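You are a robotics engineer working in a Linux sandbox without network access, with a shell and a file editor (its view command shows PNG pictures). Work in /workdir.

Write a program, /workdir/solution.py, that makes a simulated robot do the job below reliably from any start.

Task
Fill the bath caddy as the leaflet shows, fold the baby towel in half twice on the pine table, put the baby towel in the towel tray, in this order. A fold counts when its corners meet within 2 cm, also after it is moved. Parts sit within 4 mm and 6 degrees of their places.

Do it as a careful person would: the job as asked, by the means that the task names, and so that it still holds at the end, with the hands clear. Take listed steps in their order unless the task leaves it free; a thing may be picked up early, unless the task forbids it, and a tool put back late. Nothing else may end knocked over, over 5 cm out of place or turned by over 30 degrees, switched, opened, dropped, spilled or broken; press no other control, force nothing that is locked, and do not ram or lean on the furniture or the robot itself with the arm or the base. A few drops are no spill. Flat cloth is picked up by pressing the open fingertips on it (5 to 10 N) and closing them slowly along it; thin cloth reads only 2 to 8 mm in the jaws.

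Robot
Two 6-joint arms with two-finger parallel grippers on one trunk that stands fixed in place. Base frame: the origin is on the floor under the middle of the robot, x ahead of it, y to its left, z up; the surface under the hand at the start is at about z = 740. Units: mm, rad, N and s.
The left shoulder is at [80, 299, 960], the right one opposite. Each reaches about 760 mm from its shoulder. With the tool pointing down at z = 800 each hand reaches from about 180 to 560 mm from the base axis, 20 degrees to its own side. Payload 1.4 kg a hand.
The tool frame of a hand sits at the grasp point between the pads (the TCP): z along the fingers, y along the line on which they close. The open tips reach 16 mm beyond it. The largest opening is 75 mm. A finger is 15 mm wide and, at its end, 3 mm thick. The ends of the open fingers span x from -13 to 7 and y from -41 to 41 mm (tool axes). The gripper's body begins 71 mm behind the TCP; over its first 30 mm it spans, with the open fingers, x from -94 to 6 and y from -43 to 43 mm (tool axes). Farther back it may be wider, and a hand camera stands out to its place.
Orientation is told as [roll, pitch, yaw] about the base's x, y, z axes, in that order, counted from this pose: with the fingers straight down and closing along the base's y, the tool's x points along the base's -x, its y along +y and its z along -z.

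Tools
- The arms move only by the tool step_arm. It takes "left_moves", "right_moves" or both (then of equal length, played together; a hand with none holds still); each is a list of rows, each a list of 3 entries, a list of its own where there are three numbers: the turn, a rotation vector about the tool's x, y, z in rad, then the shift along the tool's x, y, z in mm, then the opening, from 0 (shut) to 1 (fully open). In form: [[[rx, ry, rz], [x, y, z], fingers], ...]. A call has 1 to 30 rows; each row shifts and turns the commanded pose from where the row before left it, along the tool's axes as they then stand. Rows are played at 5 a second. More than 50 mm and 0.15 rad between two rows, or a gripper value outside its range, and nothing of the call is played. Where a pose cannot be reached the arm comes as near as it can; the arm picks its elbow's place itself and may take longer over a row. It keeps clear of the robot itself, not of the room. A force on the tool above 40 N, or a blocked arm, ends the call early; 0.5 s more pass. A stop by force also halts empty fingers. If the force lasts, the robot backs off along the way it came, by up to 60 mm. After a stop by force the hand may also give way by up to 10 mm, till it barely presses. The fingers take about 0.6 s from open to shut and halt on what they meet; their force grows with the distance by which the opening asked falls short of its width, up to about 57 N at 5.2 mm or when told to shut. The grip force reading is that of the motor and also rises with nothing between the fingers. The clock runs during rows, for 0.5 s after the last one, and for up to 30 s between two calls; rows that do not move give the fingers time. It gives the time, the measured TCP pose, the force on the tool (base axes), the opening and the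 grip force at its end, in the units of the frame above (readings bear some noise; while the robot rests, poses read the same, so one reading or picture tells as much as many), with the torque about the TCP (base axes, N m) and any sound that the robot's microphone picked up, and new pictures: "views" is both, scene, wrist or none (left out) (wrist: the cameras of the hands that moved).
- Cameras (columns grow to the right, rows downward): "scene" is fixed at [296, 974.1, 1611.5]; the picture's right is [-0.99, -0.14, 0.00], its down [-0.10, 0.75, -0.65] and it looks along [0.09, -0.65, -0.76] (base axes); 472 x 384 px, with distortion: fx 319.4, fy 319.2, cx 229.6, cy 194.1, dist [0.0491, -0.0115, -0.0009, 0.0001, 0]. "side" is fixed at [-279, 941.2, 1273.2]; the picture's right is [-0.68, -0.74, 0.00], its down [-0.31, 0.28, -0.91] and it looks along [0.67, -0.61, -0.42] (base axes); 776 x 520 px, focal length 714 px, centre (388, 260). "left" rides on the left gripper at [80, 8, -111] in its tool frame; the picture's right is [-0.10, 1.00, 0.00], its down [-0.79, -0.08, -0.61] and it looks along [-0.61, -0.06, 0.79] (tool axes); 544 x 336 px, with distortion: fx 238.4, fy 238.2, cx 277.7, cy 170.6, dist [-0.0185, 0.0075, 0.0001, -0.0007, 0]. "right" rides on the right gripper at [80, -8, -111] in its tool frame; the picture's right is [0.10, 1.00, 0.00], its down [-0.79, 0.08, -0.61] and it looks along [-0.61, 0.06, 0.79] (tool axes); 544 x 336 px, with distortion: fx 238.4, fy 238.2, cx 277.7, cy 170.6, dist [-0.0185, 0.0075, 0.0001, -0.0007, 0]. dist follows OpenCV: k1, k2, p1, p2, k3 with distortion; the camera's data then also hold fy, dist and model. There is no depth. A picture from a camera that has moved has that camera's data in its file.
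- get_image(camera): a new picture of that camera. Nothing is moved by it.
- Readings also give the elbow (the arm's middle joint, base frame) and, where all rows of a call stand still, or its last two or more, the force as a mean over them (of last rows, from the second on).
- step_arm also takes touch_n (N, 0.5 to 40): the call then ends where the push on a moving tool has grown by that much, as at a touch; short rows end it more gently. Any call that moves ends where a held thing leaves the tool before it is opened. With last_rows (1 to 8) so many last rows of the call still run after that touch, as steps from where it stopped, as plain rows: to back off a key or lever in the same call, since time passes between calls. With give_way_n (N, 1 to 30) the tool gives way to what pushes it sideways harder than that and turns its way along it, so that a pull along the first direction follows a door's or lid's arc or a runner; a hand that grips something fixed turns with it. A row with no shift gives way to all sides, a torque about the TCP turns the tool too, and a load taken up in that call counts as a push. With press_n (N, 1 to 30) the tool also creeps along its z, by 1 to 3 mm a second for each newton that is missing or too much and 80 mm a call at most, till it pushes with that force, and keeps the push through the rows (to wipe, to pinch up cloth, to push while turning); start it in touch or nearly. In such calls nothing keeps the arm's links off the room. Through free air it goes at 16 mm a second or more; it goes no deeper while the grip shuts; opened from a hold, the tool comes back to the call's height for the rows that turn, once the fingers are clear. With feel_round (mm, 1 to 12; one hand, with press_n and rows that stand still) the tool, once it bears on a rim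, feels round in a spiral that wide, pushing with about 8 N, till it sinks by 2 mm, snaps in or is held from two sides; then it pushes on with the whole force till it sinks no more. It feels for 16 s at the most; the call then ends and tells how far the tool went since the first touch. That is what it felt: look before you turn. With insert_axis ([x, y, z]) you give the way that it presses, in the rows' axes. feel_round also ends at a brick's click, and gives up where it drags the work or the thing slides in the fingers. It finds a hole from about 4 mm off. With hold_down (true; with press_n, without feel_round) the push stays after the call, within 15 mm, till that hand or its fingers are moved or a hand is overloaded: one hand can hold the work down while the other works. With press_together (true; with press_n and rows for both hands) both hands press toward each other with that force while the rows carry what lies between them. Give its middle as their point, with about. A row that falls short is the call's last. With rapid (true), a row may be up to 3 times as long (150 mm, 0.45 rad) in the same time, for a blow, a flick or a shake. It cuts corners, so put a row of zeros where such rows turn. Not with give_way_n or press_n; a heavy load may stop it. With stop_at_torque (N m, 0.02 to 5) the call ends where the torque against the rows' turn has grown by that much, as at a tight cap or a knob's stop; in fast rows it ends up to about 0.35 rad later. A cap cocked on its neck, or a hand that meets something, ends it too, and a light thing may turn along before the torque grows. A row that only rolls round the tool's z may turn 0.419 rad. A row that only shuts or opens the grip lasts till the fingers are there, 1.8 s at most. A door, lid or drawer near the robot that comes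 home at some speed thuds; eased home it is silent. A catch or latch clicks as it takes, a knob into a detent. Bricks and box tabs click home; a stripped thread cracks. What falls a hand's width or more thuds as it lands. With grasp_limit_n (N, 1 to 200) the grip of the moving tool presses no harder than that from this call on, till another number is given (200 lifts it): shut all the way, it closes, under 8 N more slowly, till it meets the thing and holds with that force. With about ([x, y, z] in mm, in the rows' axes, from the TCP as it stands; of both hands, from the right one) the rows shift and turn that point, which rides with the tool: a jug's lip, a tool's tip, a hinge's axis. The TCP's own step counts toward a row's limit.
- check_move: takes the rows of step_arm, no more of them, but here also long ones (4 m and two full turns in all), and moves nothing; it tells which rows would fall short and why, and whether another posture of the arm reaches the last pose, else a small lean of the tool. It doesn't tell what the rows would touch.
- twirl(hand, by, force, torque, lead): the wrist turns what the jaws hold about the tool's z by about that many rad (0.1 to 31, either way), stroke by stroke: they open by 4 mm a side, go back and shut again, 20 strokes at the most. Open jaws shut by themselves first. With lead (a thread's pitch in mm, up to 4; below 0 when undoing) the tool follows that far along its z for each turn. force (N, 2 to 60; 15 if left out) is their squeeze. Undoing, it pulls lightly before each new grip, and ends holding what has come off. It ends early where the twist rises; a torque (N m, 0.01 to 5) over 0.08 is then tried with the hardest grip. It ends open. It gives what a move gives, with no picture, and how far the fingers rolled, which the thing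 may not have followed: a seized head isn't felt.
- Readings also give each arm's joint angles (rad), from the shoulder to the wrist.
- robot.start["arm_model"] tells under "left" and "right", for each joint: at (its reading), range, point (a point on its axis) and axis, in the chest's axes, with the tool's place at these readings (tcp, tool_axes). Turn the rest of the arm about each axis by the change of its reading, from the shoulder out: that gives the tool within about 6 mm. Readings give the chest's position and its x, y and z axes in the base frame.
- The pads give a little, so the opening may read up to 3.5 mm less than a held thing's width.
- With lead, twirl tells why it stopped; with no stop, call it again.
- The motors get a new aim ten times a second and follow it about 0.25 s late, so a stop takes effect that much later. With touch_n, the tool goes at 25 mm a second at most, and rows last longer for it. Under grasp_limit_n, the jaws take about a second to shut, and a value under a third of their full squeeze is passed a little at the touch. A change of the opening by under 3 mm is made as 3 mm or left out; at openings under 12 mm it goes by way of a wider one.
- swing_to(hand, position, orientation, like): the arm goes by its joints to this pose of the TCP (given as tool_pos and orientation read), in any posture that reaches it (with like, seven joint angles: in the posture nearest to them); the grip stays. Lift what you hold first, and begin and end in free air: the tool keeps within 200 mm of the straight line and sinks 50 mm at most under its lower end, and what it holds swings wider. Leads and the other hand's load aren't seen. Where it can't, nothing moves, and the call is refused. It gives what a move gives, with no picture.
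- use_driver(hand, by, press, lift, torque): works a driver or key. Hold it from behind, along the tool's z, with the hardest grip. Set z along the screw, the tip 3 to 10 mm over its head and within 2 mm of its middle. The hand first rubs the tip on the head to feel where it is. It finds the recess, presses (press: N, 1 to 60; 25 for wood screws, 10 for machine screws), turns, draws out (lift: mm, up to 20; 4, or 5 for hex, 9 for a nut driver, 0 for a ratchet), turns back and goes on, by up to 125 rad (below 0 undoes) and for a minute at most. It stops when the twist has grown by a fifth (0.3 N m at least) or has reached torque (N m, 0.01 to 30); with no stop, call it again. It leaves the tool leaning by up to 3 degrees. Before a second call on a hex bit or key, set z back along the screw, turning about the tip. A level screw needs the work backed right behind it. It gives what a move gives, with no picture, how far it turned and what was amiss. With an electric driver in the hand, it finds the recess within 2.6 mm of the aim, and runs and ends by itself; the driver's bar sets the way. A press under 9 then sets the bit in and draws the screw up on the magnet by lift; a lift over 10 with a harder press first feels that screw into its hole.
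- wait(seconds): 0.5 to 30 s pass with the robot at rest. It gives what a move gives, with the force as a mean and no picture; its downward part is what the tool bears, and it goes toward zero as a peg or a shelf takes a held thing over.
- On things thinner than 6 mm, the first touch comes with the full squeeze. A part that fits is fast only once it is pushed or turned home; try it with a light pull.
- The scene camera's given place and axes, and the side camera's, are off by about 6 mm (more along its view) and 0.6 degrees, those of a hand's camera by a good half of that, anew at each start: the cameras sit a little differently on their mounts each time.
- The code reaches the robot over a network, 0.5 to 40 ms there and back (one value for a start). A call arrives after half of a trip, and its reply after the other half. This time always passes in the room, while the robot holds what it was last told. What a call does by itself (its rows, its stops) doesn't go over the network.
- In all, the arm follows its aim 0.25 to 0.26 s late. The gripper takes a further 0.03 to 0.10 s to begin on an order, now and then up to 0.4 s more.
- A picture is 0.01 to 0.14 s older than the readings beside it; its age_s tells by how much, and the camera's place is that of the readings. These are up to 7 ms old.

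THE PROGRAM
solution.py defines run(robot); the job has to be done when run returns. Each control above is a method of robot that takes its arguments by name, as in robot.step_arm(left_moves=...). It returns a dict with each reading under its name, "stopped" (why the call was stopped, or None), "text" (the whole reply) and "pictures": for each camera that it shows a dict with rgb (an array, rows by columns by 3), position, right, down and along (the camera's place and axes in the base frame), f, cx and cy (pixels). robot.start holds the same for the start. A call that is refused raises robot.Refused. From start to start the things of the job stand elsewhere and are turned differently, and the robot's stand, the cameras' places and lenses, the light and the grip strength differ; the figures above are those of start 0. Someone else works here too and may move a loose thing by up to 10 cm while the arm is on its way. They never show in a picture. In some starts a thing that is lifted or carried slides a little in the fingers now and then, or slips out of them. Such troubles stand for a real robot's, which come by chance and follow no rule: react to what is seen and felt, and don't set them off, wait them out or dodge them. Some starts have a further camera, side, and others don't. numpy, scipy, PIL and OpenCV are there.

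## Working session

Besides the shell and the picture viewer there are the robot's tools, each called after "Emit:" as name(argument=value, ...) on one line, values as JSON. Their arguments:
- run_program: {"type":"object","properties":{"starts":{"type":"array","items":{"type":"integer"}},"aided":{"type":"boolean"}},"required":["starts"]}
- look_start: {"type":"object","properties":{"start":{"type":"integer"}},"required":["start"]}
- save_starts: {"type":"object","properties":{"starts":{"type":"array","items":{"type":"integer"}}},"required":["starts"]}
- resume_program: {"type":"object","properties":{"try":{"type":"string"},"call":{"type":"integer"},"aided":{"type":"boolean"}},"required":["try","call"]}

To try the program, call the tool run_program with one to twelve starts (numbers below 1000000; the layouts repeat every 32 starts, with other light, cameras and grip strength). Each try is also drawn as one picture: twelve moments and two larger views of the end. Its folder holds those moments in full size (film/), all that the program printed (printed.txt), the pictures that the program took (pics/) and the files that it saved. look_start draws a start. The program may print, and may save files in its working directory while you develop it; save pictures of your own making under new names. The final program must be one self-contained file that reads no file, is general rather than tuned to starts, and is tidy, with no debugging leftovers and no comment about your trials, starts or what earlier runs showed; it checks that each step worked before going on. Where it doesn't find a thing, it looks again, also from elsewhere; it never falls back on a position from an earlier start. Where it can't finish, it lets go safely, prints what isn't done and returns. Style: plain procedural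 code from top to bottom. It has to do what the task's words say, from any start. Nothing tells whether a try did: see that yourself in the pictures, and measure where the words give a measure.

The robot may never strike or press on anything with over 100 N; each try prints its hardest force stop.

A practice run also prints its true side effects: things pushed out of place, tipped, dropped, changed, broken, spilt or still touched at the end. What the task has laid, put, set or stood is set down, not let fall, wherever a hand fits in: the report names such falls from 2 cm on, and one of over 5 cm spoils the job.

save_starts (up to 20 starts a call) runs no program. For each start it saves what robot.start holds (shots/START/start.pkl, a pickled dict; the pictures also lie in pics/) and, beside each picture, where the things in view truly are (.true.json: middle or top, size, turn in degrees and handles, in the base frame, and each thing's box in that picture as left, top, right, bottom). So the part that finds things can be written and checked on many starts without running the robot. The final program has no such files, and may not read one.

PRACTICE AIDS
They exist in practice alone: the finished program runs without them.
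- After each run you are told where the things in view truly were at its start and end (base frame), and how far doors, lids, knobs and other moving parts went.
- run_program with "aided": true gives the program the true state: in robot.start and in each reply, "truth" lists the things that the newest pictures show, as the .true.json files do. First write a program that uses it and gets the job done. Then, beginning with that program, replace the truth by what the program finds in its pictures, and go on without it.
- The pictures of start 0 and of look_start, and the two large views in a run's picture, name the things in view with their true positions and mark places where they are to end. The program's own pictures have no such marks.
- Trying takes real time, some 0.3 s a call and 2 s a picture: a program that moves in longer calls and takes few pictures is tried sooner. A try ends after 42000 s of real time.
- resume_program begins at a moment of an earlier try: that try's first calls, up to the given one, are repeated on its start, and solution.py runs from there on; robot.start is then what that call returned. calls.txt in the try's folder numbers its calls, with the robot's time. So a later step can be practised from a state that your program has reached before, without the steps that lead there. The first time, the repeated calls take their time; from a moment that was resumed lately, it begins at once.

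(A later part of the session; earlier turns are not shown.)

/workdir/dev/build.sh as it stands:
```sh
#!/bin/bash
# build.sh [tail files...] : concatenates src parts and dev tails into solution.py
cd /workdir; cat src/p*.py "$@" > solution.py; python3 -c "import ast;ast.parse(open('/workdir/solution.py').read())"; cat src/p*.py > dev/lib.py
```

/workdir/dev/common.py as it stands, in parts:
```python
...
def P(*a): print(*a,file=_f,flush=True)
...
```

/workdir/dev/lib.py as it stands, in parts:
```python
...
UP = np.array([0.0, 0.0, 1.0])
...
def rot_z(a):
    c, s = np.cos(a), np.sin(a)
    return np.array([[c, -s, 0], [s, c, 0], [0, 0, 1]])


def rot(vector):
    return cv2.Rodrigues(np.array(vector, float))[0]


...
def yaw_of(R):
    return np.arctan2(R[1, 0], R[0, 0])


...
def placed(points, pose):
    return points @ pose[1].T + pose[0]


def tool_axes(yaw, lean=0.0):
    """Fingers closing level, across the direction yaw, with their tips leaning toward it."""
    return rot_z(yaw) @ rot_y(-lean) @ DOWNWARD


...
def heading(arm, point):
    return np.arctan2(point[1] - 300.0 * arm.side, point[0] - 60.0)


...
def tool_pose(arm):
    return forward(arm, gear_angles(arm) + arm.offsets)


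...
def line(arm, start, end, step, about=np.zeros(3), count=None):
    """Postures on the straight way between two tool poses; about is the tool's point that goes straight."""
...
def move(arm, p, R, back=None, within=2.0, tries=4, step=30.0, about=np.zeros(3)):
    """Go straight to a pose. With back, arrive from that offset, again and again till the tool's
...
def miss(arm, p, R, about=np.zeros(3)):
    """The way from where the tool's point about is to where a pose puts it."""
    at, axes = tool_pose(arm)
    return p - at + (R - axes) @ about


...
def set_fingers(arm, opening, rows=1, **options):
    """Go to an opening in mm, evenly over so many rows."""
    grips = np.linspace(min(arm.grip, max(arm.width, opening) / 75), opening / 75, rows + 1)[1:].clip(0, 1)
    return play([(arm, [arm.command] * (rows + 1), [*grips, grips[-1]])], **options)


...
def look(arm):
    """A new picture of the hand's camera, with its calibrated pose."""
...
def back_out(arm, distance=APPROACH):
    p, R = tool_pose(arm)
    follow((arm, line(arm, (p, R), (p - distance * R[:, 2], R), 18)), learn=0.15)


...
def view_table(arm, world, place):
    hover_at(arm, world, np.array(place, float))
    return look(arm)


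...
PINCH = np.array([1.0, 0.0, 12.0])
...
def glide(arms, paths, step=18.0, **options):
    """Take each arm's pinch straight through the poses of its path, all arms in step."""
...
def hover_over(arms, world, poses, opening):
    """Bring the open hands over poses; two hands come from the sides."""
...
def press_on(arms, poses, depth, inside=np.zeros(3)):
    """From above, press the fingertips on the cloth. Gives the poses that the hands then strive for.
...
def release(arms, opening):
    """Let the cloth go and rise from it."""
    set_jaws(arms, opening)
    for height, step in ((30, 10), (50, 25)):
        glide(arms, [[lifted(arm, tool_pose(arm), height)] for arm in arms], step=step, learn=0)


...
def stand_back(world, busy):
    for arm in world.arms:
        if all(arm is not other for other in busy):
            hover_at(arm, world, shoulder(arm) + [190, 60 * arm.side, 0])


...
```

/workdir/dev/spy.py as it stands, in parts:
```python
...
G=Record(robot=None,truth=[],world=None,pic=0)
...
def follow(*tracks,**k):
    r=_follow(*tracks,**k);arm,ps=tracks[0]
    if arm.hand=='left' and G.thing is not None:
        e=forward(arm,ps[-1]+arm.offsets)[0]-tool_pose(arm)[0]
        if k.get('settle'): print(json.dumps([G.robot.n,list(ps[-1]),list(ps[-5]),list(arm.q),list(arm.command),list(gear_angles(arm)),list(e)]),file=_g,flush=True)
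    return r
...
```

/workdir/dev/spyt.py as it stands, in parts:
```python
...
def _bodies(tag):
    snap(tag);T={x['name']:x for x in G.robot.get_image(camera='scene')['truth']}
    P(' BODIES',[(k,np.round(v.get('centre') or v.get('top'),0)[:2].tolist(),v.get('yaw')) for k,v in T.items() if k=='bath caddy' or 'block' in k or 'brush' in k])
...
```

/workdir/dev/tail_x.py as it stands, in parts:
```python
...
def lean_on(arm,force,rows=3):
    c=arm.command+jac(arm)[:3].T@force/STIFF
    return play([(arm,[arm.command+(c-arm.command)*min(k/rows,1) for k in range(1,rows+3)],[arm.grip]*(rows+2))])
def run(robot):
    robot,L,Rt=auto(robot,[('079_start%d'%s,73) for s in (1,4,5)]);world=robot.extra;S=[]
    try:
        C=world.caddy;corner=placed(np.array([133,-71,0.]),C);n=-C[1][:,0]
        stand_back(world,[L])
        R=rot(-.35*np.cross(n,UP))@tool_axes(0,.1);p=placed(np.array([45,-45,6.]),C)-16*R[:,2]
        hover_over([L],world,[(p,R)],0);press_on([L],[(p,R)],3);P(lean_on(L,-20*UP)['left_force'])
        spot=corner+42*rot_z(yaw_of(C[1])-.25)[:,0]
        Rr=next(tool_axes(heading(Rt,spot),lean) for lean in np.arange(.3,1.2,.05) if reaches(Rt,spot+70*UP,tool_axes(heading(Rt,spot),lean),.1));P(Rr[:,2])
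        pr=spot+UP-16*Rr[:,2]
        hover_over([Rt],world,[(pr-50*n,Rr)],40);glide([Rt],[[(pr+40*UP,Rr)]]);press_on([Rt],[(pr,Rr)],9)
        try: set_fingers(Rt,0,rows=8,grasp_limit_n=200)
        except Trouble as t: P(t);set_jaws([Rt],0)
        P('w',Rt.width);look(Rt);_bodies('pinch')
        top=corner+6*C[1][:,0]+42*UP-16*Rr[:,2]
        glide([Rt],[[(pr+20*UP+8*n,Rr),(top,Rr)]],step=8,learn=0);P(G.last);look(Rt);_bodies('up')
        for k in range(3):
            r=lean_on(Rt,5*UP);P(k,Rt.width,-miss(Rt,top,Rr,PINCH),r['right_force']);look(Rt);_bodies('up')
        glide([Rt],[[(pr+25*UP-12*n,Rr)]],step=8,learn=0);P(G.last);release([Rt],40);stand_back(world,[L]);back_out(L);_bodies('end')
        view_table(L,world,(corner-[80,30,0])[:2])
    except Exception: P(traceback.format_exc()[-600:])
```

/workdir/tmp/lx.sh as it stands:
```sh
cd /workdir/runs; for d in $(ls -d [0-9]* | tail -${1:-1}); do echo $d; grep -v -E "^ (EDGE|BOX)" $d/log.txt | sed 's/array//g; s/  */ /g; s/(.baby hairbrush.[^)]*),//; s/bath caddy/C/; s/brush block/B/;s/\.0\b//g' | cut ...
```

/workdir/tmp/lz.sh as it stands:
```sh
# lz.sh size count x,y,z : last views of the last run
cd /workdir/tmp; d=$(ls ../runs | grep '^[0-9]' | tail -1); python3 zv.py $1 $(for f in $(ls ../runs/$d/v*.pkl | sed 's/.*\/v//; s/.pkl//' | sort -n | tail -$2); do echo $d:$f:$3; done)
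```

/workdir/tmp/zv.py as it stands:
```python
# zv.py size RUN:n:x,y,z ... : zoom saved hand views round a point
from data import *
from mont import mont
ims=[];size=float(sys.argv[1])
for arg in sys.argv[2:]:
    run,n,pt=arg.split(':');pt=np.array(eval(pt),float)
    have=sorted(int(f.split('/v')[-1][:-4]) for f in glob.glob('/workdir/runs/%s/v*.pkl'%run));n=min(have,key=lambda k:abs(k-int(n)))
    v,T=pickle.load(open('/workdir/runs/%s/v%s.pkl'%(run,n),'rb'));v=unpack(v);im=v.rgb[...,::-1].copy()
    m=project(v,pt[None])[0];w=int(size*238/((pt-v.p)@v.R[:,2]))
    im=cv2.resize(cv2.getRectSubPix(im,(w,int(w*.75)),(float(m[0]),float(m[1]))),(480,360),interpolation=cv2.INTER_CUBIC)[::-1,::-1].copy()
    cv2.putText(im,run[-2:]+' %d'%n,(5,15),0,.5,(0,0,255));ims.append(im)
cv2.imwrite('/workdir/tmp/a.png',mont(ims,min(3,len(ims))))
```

View /workdir/tmp/a.png

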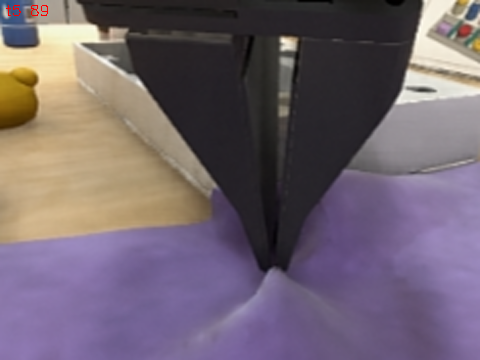

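```bash
cd /workdir; sed -i 's/reaches(Rt,spot+70\*UP,tool_axes(heading(Rt,spot),lean),.1)/reaches(Rt,corner+70*UP,tool_axes(heading(Rt,spot),lean),.15)/; s/pr+25\*UP-12\*n/pr+15*UP-25*n/' dev/tail_x.py; dev/build.sh dev/common.py dev/spy.py dev/spyt.py dev/tail_x.py
```

```text
(no output)
```

Emit:
resume_program(try="079_start5", call=73, aided=true)

```text
start 5: the program ran to its end; ended at 187 s after 51 calls; force stops 0; side effects: none; picture: runs/087_start5/film.png
truly, at the start (base frame, mm): bath caddy middle [469.0, 328.0, 760.0], turned -89.0 degrees; bath foam bottle middle [634.0, 426.0, 802.0], turned -35.0 degrees; shampoo bottle middle [381.0, 678.0, 799.0], turned -38.0 degrees; body milk bottle middle [454.0, 510.0, 794.0], turned 0.0 degrees; massage oil bottle middle [525.0, 513.0, 789.0], turned 46.0 degrees; caddy divider middle [292.0, 632.0, 769.0], turned -107.0 degrees; caddy divider middle [277.0, 582.0, 769.0], turned -107.0 degrees; baby soap middle [284.0, 479.0, 752.0], turned -9.0 degrees; cream jar middle [466.0, 585.0, 763.0], turned -153.0 degrees; little duck middle [333.0, 367.0, 764.0], turned 167.0 degrees; baby hairbrush middle [235.0, 258.0, 805.0], turned -96.0 degrees; bath thermometer middle [297.0, 254.0, 797.0], turned -96.0 degrees; baby towel middle [458.0, 71.0, 745.0], its own corners [[289.0, 198.0, 743.0], [292.0, -60.0, 743.0], [628.0, -32.0, 743.0], [623.0, 194.0, 743.0]], 95% lying open; pine table top [595.0, 200.0, 740.0], turned -90.0 degrees; towel tray top [469.0, -257.0, 744.0], turned -80.0 degrees; brush block middle [266.0, 258.0, 756.0], turned -96.0 degrees
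truly, at the end (base frame, mm): bath caddy middle [469.0, 328.0, 760.0], turned -89.0 degrees; bath foam bottle middle [634.0, 426.0, 802.0], turned -35.0 degrees; shampoo bottle middle [381.0, 678.0, 799.0], turned -38.0 degrees; body milk bottle middle [454.0, 510.0, 794.0], turned 0.0 degrees; massage oil bottle middle [525.0, 513.0, 789.0], turned 46.0 degrees; caddy divider middle [292.0, 632.0, 769.0], turned -107.0 degrees; caddy divider middle [277.0, 582.0, 769.0], turned -107.0 degrees; baby soap middle [284.0, 479.0, 752.0], turned -9.0 degrees; cream jar middle [466.0, 585.0, 763.0], turned -153.0 degrees; little duck middle [333.0, 367.0, 764.0], turned 167.0 degrees; baby hairbrush middle [235.0, 258.0, 805.0], turned -96.0 degrees; bath thermometer middle [297.0, 254.0, 797.0], turned -96.0 degrees; baby towel middle [445.0, 109.0, 748.0], its own corners [[302.0, 206.0, 749.0], [260.0, 64.0, 743.0], [579.0, -48.0, 743.0], [606.0, 206.0, 743.0]], 74% lying open; pine table top [595.0, 200.0, 740.0], turned -90.0 degrees; towel tray top [469.0, -257.0, 744.0], turned -80.0 degrees; brush block middle [266.0, 258.0, 756.0], turned -96.0 degrees
```

```bash
bash /workdir/tmp/lx.sh; bash /workdir/tmp/lz.sh 170 6 400,190,760
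```

```text
087_start5
resumed 0.2 ('079_start5', 73)
[2, 2, 25.8]
[ 0.3 0.4 -0.9]
w 2.3
SNAP pinch 90 [319 210 743 291 -44 743 621 -37 743 615 198 743] 762 0.89
 BODIES [('C', [469, 328], -89),  ('B', [266, 258], -96)]
[('r', 2.3, ([ 3.2, -3.4, 1.2]), ([30.9, 42.2]))]
SNAP up 95 [350 252 743 273 8 743 596 -46 743 611 200 743] 787 0.83
 BODIES [('C', [469, 328], -89),  ('B', [266, 258], -96)]
0 2.3 [7. 1.4 8.2] [-3.4, -8.4, -1.1]
SNAP up 100 [356 256 743 270 18 743 592 -46 743 611 200 743] 795 0.82
 BODIES [('C', [469, 328], -89),  ('B', [266, 258], -96)]
1 2.3 [15.3 12.2 19.2] [1.1, -1.4, -3.8]
SNAP up 105 [367 259 743 264 53 743 580 -46 743 611 201 743] 805 0.78
 BODIES [('C', [469, 328], -89),  ('B', [266, 258], -96)]
2 2.3 [19.1 15.4 27.1] [1.1, 0.5, -6]
SNAP up 110 [368 258 743 263 65 743 576 -46 743 611 202 743] 812 0.76
 BODIES [('C', [469, 328], -89),  ('B', [266, 258], -96)]
[('r', 2.3, ([ 3.1, 13.9, 8.2]), ([30.9, 42.2]))]
 pre 112
SNAP end 119 [302 206 749 260 64 743 579 -48 743 606 206 743] 775 0.74
 BODIES [('C', [469, 328], -89),  ('B', [266, 258], -96)]
```

View /workdir/tmp/a.png

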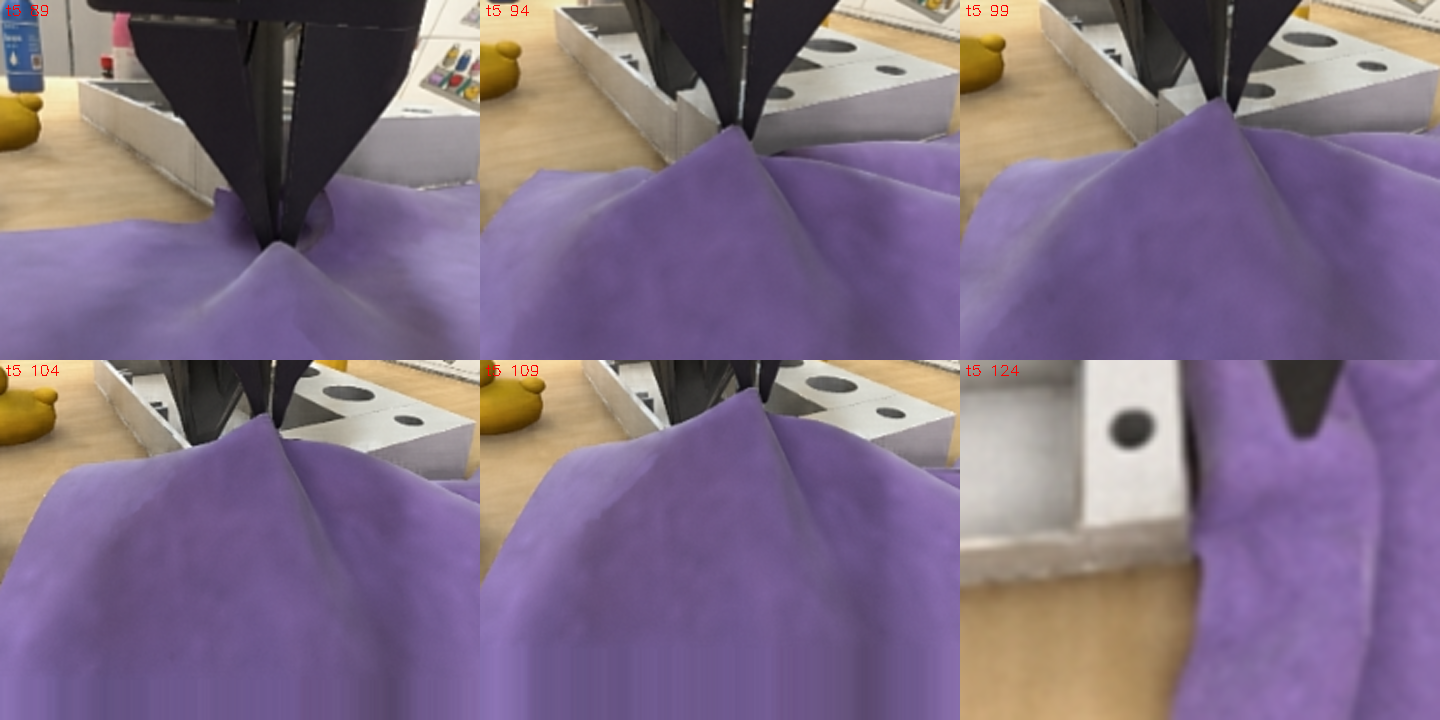

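```bash
cd /workdir; python3 - <<'EOF'
s=open('dev/tail_x.py').read()
a=s.index("        top=corner");b=s.index("        view_table(L")
s=s[:a]+'''        d=-rot_z(heading(Rt,spot))[:,0];R2=tool_axes(heading(Rt,spot),1.1);top=spot+10*d+12*UP-16*R2[:,2]
        lean_on(L,-7*d-4*UP)
        glide([Rt],[[(top,R2)]],step=12,learn=0);P(G.last)
        for k in range(6):
            r=lean_on(Rt,5*d,8);P(k,Rt.width,-miss(Rt,top,R2,PINCH),r['right_force']);look(Rt);_bodies('up')
            if np.linalg.norm(miss(Rt,top,R2,PINCH))>65: break
        release([Rt],40);stand_back(world,[L]);back_out(L);_bodies('end')
'''+s[b:]
open('dev/tail_x.py','w').write(s)
EOF
dev/build.sh dev/common.py dev/spy.py dev/spyt.py dev/tail_x.py
```

```text
(no output)
```

Emit:
resume_program(try="079_start5", call=73, aided=true)

```text
start 5: the program ran to its end; ended at 206 s after 63 calls; force stops 0; side effects: none; picture: runs/088_start5/film.png
truly, at the start (base frame, mm): bath caddy middle [469.0, 328.0, 760.0], turned -89.0 degrees; bath foam bottle middle [634.0, 426.0, 802.0], turned -35.0 degrees; shampoo bottle middle [381.0, 678.0, 799.0], turned -38.0 degrees; body milk bottle middle [454.0, 510.0, 794.0], turned 0.0 degrees; massage oil bottle middle [525.0, 513.0, 789.0], turned 46.0 degrees; caddy divider middle [292.0, 632.0, 769.0], turned -107.0 degrees; caddy divider middle [277.0, 582.0, 769.0], turned -107.0 degrees; baby soap middle [284.0, 479.0, 752.0], turned -9.0 degrees; cream jar middle [466.0, 585.0, 763.0], turned -153.0 degrees; little duck middle [333.0, 367.0, 764.0], turned 167.0 degrees; baby hairbrush middle [235.0, 258.0, 805.0], turned -96.0 degrees; bath thermometer middle [297.0, 254.0, 797.0], turned -96.0 degrees; baby towel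 middle [458.0, 71.0, 745.0], its own corners [[289.0, 198.0, 743.0], [292.0, -60.0, 743.0], [628.0, -32.0, 743.0], [623.0, 194.0, 743.0]], 95% lying open; pine table top [595.0, 200.0, 740.0], turned -90.0 degrees; towel tray top [469.0, -257.0, 744.0], turned -80.0 degrees; brush block middle [266.0, 258.0, 756.0], turned -96.0 degrees
truly, at the end (base frame, mm): bath caddy middle [469.0, 328.0, 760.0], turned -89.0 degrees; bath foam bottle middle [634.0, 426.0, 802.0], turned -35.0 degrees; shampoo bottle middle [381.0, 678.0, 799.0], turned -38.0 degrees; body milk bottle middle [454.0, 510.0, 794.0], turned 0.0 degrees; massage oil bottle middle [525.0, 513.0, 789.0], turned 46.0 degrees; caddy divider middle [292.0, 632.0, 769.0], turned -107.0 degrees; caddy divider middle [277.0, 582.0, 769.0], turned -107.0 degrees; baby soap middle [284.0, 479.0, 752.0], turned -9.0 degrees; cream jar middle [466.0, 585.0, 763.0], turned -153.0 degrees; little duck middle [333.0, 367.0, 764.0], turned 167.0 degrees; baby hairbrush middle [235.0, 258.0, 805.0], turned -96.0 degrees; bath thermometer middle [297.0, 254.0, 797.0], turned -96.0 degrees; baby towel middle [443.0, 71.0, 744.0], its own corners [[294.0, 196.0, 743.0], [275.0, -60.0, 743.0], [611.0, -52.0, 743.0], [602.0, 201.0, 743.0]], 94% lying open; pine table top [595.0, 200.0, 740.0], turned -90.0 degrees; towel tray top [469.0, -257.0, 744.0], turned -80.0 degrees; brush block middle [266.0, 258.0, 756.0], turned -96.0 degrees
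```

```bash
bash /workdir/tmp/lx.sh | grep -v "SNAP up"; bash /workdir/tmp/lz.sh 170 6 400,190,750
```

```text
088_start5
resumed 0.2 ('079_start5', 73)
[-1.3, 2, 26.2]
[ 0.3 0.4 -0.9]
w 2.3
SNAP pinch 90 [319 211 743 291 -43 743 621 -37 743 614 198 743] 762 0.89
 BODIES [('C', [469, 328], -89),  ('B', [266, 258], -96)]
[('r', 2.3, ([ 6.2, 6.6, 22.8]), ([52.6, 71.9]))]
0 2.3 [ 6.2 7.7 25.3] [1.3, 1.3, 17.1]
 BODIES [('C', [469, 328], -89),  ('B', [266, 258], -96), ('slotted block', [284, 607], -107)]
1 2.3 [ 5.5 6.8 25.2] [1.8, 2.8, 17.7]
 BODIES [('C', [469, 328], -89),  ('B', [266, 258], -96), ('slotted block', [284, 607], -107)]
2 2.3 [ 3.8 4.5 21.9] [4.4, 5.4, 17.6]
 BODIES [('C', [469, 328], -89),  ('B', [266, 258], -96), ('slotted block', [284, 607], -107)]
3 2.3 [ 0.9 3.6 19.5] [5.8, 8.6, 20.6]
 BODIES [('C', [469, 328], -89),  ('B', [266, 258], -96), ('slotted block', [284, 607], -107)]
4 2.3 [-3.7 -3.1 12.4] [6.2, 8.5, 22.3]
 BODIES [('C', [469, 328], -89),  ('B', [266, 258], -96), ('slotted block', [284, 607], -107)]
5 2.3 [-10.3 -9.5 2.5] [7.8, 10.3, 24.5]
 BODIES [('C', [469, 328], -89),  ('B', [266, 258], -96), ('slotted block', [284, 607], -107)]
 pre 123
SNAP end 131 [294 196 743 275 -60 743 611 -52 743 602 201 743] 761 0.94
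 BODIES [('C', [469, 328], -89),  ('B', [266, 258], -96), ('slotted block', [284, 607], -107)]
```

View /workdir/tmp/a.png

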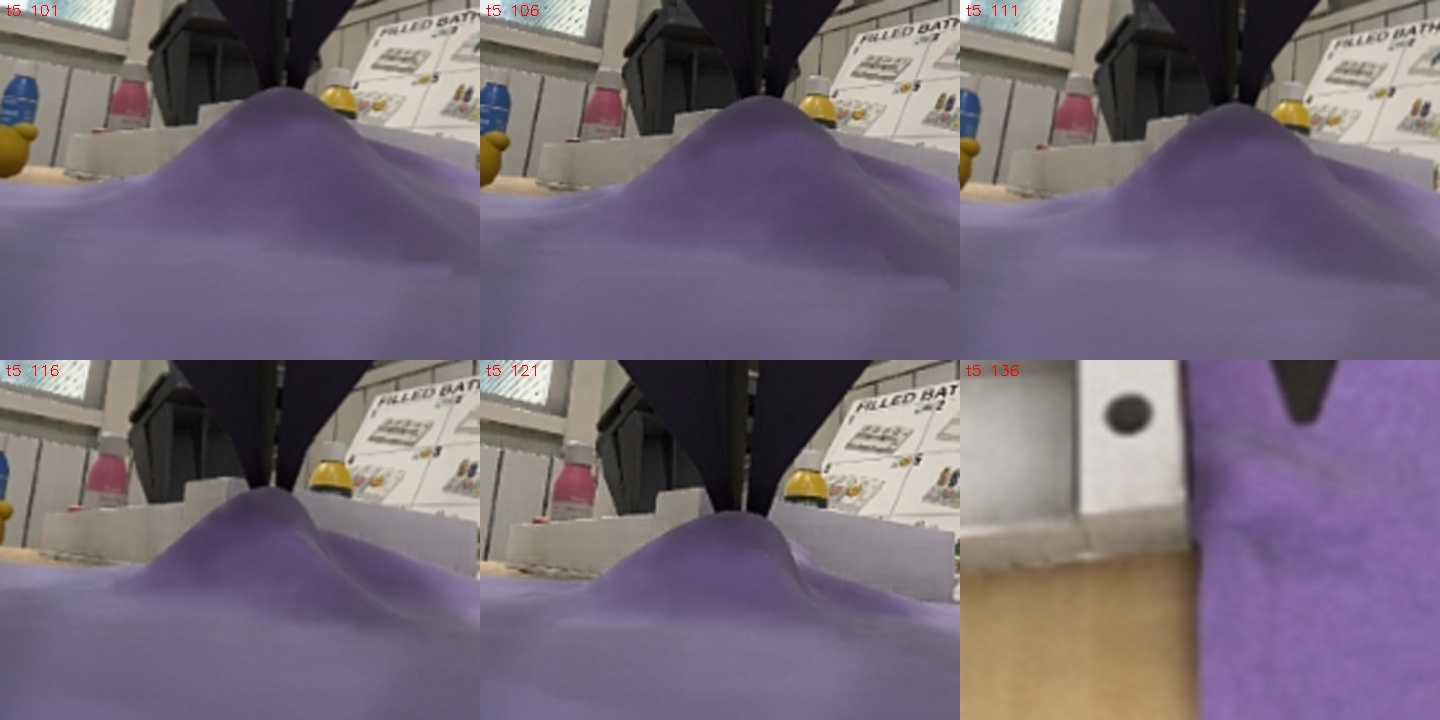

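```bash
cd /workdir; sed -i 's/R2=tool_axes(heading(Rt,spot),1.1)/R2=tool_axes(heading(Rt,spot),.72)/; s/for k in range(6):/for k in range(7):/' dev/tail_x.py; dev/build.sh dev/common.py dev/spy.py dev/spyt.py dev/tail_x.py
```

```text
(no output)
```

Emit:
resume_program(try="079_start5", call=73, aided=true)

```text
start 5: the program ran to its end; ended at 181 s after 52 calls; force stops 0; side effects: bp caddy is still touched; bp towel is still touched; picture: runs/089_start5/film.png
truly, at the start (base frame, mm): bath caddy middle [469.0, 328.0, 760.0], turned -89.0 degrees; bath foam bottle middle [634.0, 426.0, 802.0], turned -35.0 degrees; shampoo bottle middle [381.0, 678.0, 799.0], turned -38.0 degrees; body milk bottle middle [454.0, 510.0, 794.0], turned 0.0 degrees; massage oil bottle middle [525.0, 513.0, 789.0], turned 46.0 degrees; caddy divider middle [292.0, 632.0, 769.0], turned -107.0 degrees; caddy divider middle [277.0, 582.0, 769.0], turned -107.0 degrees; baby soap middle [284.0, 479.0, 752.0], turned -9.0 degrees; cream jar middle [466.0, 585.0, 763.0], turned -153.0 degrees; little duck middle [333.0, 367.0, 764.0], turned 167.0 degrees; baby hairbrush middle [235.0, 258.0, 805.0], turned -96.0 degrees; bath thermometer middle [297.0, 254.0, 797.0], turned -96.0 degrees; baby towel middle [458.0, 71.0, 745.0], its own corners [[289.0, 198.0, 743.0], [292.0, -60.0, 743.0], [628.0, -32.0, 743.0], [623.0, 194.0, 743.0]], 95% lying open; pine table top [595.0, 200.0, 740.0], turned -90.0 degrees; towel tray top [469.0, -257.0, 744.0], turned -80.0 degrees; brush block middle [266.0, 258.0, 756.0], turned -96.0 degrees
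truly, at the end (base frame, mm): bath caddy middle [469.0, 328.0, 760.0], turned -89.0 degrees; bath foam bottle middle [634.0, 426.0, 802.0], turned -35.0 degrees; shampoo bottle middle [381.0, 678.0, 799.0], turned -38.0 degrees; body milk bottle middle [454.0, 510.0, 794.0], turned 0.0 degrees; massage oil bottle middle [525.0, 513.0, 789.0], turned 46.0 degrees; caddy divider middle [292.0, 632.0, 769.0], turned -107.0 degrees; caddy divider middle [277.0, 582.0, 769.0], turned -107.0 degrees; baby soap middle [284.0, 479.0, 752.0], turned -9.0 degrees; cream jar middle [466.0, 585.0, 763.0], turned -153.0 degrees; little duck middle [333.0, 367.0, 764.0], turned 167.0 degrees; baby hairbrush middle [235.0, 258.0, 805.0], turned -96.0 degrees; bath thermometer middle [297.0, 254.0, 797.0], turned -96.0 degrees; baby towel middle [448.0, 76.0, 745.0], its own corners [[307.0, 204.0, 743.0], [287.0, -50.0, 743.0], [622.0, -37.0, 743.0], [599.0, 201.0, 743.0]], 89% lying open; pine table top [595.0, 200.0, 740.0], turned -90.0 degrees; towel tray top [469.0, -257.0, 744.0], turned -80.0 degrees; brush block middle [266.0, 258.0, 756.0], turned -96.0 degrees
```

```bash
bash /workdir/tmp/lx.sh | grep -v "SNAP up" | cut -c1-100; bash /workdir/tmp/lz.sh 170 3 400,190,750
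```

```text
089_start5
resumed 0.2 ('079_start5', 73)
[-0.3, 1.2, 26.1]
[ 0.3 0.4 -0.9]
w 0
SNAP pinch 90 [318 215 743 287 -41 743 623 -37 743 617 198 743] 764 0.91
 BODIES [('C', [469, 328], -89),  ('B', [266, 258], -96)]
[('r', 0, ([ 2.9, 0.6, -2.7]), ([38.9, 53.2]))]
0 0 [-0.6 -3.6 -3.4] [6.4, 7.2, -2.5]
 BODIES [('C', [469, 328], -89),  ('B', [266, 258], -96)]
1 0 [ -7.3 -10.9 -5.1] [6, 7.2, -0.2]
 BODIES [('C', [469, 328], -89),  ('B', [266, 258], -96)]
2 0 [-13.5 -17.3 -5.7] [5.3, 7.7, 3.4]
 BODIES [('C', [469, 328], -89),  ('B', [266, 258], -96)]
3 0 [-18.8 -22.2 -7.1] [5.7, 8, 4.5]
 BODIES [('C', [469, 328], -89),  ('B', [266, 258], -96)]
4 0 [-26.3 -29.4 -8.6] [6.9, 10.1, 6.1]
 BODIES [('C', [469, 328], -89),  ('B', [266, 258], -96)]
5 0 [-28.9 -32.3 -9.4] [7.6, 11.1, 7.3]
 BODIES [('C', [469, 328], -89),  ('B', [266, 258], -96)]
REGAIN 124 right stopped in row 7 (right hand): the arm was blocked; the commanded pose is now the m
Traceback (most recent call last):
 File "solution.py", line 2455, in run
 r=lean_on(Rt,5*d,8);P(k,Rt.width,-miss(Rt,top,R2,PINCH),r['right_force']);look(Rt);_bodies('up')
 File "solution.py", line 2436, in lean_on
 return play([(arm,[arm.command+(c-arm.command)*min(k/rows,1) for k in range(1,rows+3)],[arm.grip]*(
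 File "solution.py", line 253, in play
 raise Trouble(str(reply["stopped"]))
<run_path>.Trouble: stopped in row 7 (right hand): the arm was blocked; the commanded pose is now th
```

View /workdir/tmp/a.png

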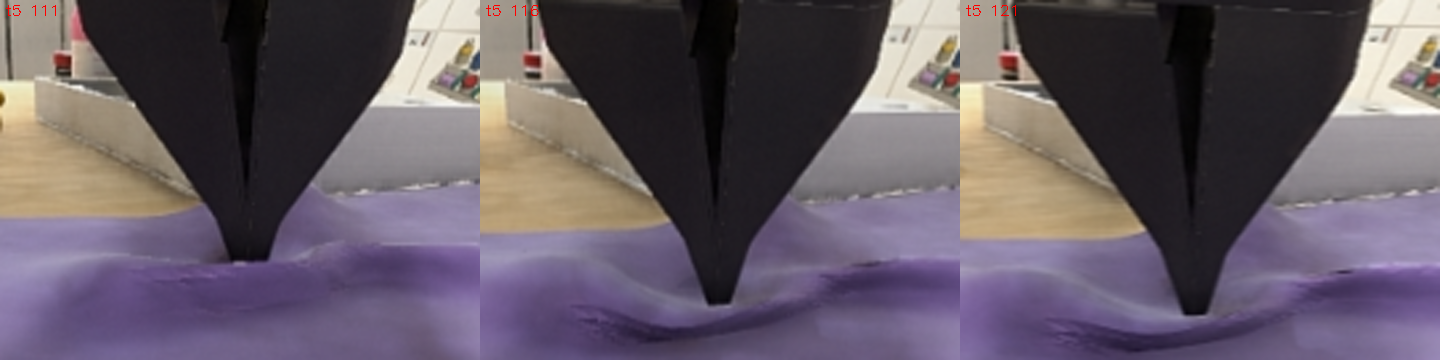

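```bash
cd /workdir
python3 - <<'EOF'
s=open('dev/tail_x.py').read()
a=s.index("        R=rot(-.35");b=s.index("        view_table(L")
s=s[:a]+'''        R=rot(-.25*np.cross(n,UP))@tool_axes(yaw_of(C[1])+np.pi/2,.1);p=placed(np.array([116,-18,34.]),C)
        R=tool_axes(yaw_of(C[1])+np.pi/2,.0)
        hover_over([L],world,[(p,R)],48);move(L,p,R,14*UP,step=15);set_fingers(L,0,grasp_limit_n=200);P(L.width)
        spot=corner+24*rot_z(yaw_of(C[1])-.2)[:,0]
        Rr=tool_axes(heading(Rt,spot),.7);pr=spot+UP-16*Rr[:,2]
        hover_over([Rt],world,[(pr-70*n,Rr)],10);glide([Rt],[[(pr+30*UP-25*n,Rr)]]);press_on([Rt],[(pr,Rr)],3)
        P(lean_on(Rt,-22*UP)['right_force'],-miss(Rt,pr,Rr,PINCH));look(Rt)
        for h,a in ((20,0),(40,5),(55,12),(70,25),(70,55)):
            follow((L,line(L,tool_pose(L),(p+h*UP+a*n,R),6)),learn=0,rest=5);P(h,robot.last['left_force'],-miss(L,p,R),-miss(Rt,pr,Rr,PINCH));look(Rt)
        follow((L,line(L,tool_pose(L),(p+25*n,R),6)),learn=0,rest=3);set_fingers(L,48);back_out(Rt);back_out(L);stand_back(world,[L]);_bodies('end')
'''+s[b:]
open('dev/tail_x.py','w').write(s)
EOF
dev/build.sh dev/common.py dev/spy.py dev/spyt.py dev/tail_x.py
```

```text
(no output)
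```

Emit:
resume_program(try="079_start5", call=73, aided=true)

```text
start 5: the program ran to its end; ended at 188 s after 42 calls; force stops 0; side effects: none; picture: runs/090_start5/film.png
truly, at the start (base frame, mm): bath caddy middle [469.0, 328.0, 760.0], turned -89.0 degrees; bath foam bottle middle [634.0, 426.0, 802.0], turned -35.0 degrees; shampoo bottle middle [381.0, 678.0, 799.0], turned -38.0 degrees; body milk bottle middle [454.0, 510.0, 794.0], turned 0.0 degrees; massage oil bottle middle [525.0, 513.0, 789.0], turned 46.0 degrees; caddy divider middle [292.0, 632.0, 769.0], turned -107.0 degrees; caddy divider middle [277.0, 582.0, 769.0], turned -107.0 degrees; baby soap middle [284.0, 479.0, 752.0], turned -9.0 degrees; cream jar middle [466.0, 585.0, 763.0], turned -153.0 degrees; little duck middle [333.0, 367.0, 764.0], turned 167.0 degrees; baby hairbrush middle [235.0, 258.0, 805.0], turned -96.0 degrees; bath thermometer middle [297.0, 254.0, 797.0], turned -96.0 degrees; baby towel middle [458.0, 71.0, 745.0], its own corners [[289.0, 198.0, 743.0], [292.0, -60.0, 743.0], [628.0, -32.0, 743.0], [623.0, 194.0, 743.0]], 95% lying open; pine table top [595.0, 200.0, 740.0], turned -90.0 degrees; towel tray top [469.0, -257.0, 744.0], turned -80.0 degrees; brush block middle [266.0, 258.0, 756.0], turned -96.0 degrees
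truly, at the end (base frame, mm): bath caddy middle [463.0, 357.0, 761.0], turned -89.0 degrees; bath foam bottle middle [634.0, 426.0, 802.0], turned -35.0 degrees; shampoo bottle middle [381.0, 678.0, 799.0], turned -38.0 degrees; body milk bottle middle [414.0, 550.0, 756.0], turned 35.0 degrees; massage oil bottle middle [518.0, 563.0, 755.0], turned 9.0 degrees; caddy divider middle [292.0, 632.0, 769.0], turned -107.0 degrees; caddy divider middle [277.0, 582.0, 769.0], turned -107.0 degrees; baby soap middle [284.0, 479.0, 752.0], turned -9.0 degrees; cream jar middle [467.0, 590.0, 763.0], turned -158.0 degrees; little duck middle [333.0, 367.0, 764.0], turned 167.0 degrees; baby hairbrush middle [235.0, 258.0, 805.0], turned -96.0 degrees; bath thermometer middle [297.0, 254.0, 797.0], turned -96.0 degrees; baby towel middle [458.0, 95.0, 743.0], its own corners [[299.0, 228.0, 743.0], [290.0, -28.0, 743.0], [622.0, -39.0, 743.0], [619.0, 220.0, 743.0]], 96% lying open; pine table top [595.0, 200.0, 740.0], turned -90.0 degrees; towel tray top [469.0, -257.0, 744.0], turned -80.0 degrees; brush block middle [266.0, 258.0, 756.0], turned -96.0 degrees
```

```bash
bash /workdir/tmp/lx.sh | cut -c1-120; bash /workdir/tmp/lz.sh 170 6 400,190,760
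```

```text
090_start5
resumed 0.2 ('079_start5', 73)
37.6
[-2, -4.7, 28.3] [-4.6 -2.7 -7.6]
20 [-1.7, -0.2, -9.4] [-1. 1.4 2.8] [-4.6 -2.7 -7.6]
40 [-0.2, -1.6, -15.4] [-1.6 0.8 6.2] [-4.4 -2.7 -7.6]
55 [0.5, -2.1, -18.7] [-0.3 2.7 10. ] [-4.4 -2.6 -7.5]
70 [0, -5, -21.1] [-0. 7.9 21.4] [-4. -2.4 -7.2]
70 [-1.6, -0.8, -8.9] [-4. 48.7 57.3] [-1.7 4. -7.1]
SNAP end 110 [299 228 743 290 -28 743 622 -39 743 619 220 743] 747 0.96
 BODIES [('C', [463, 357], -89),  ('B', [266, 258], -96)]
```

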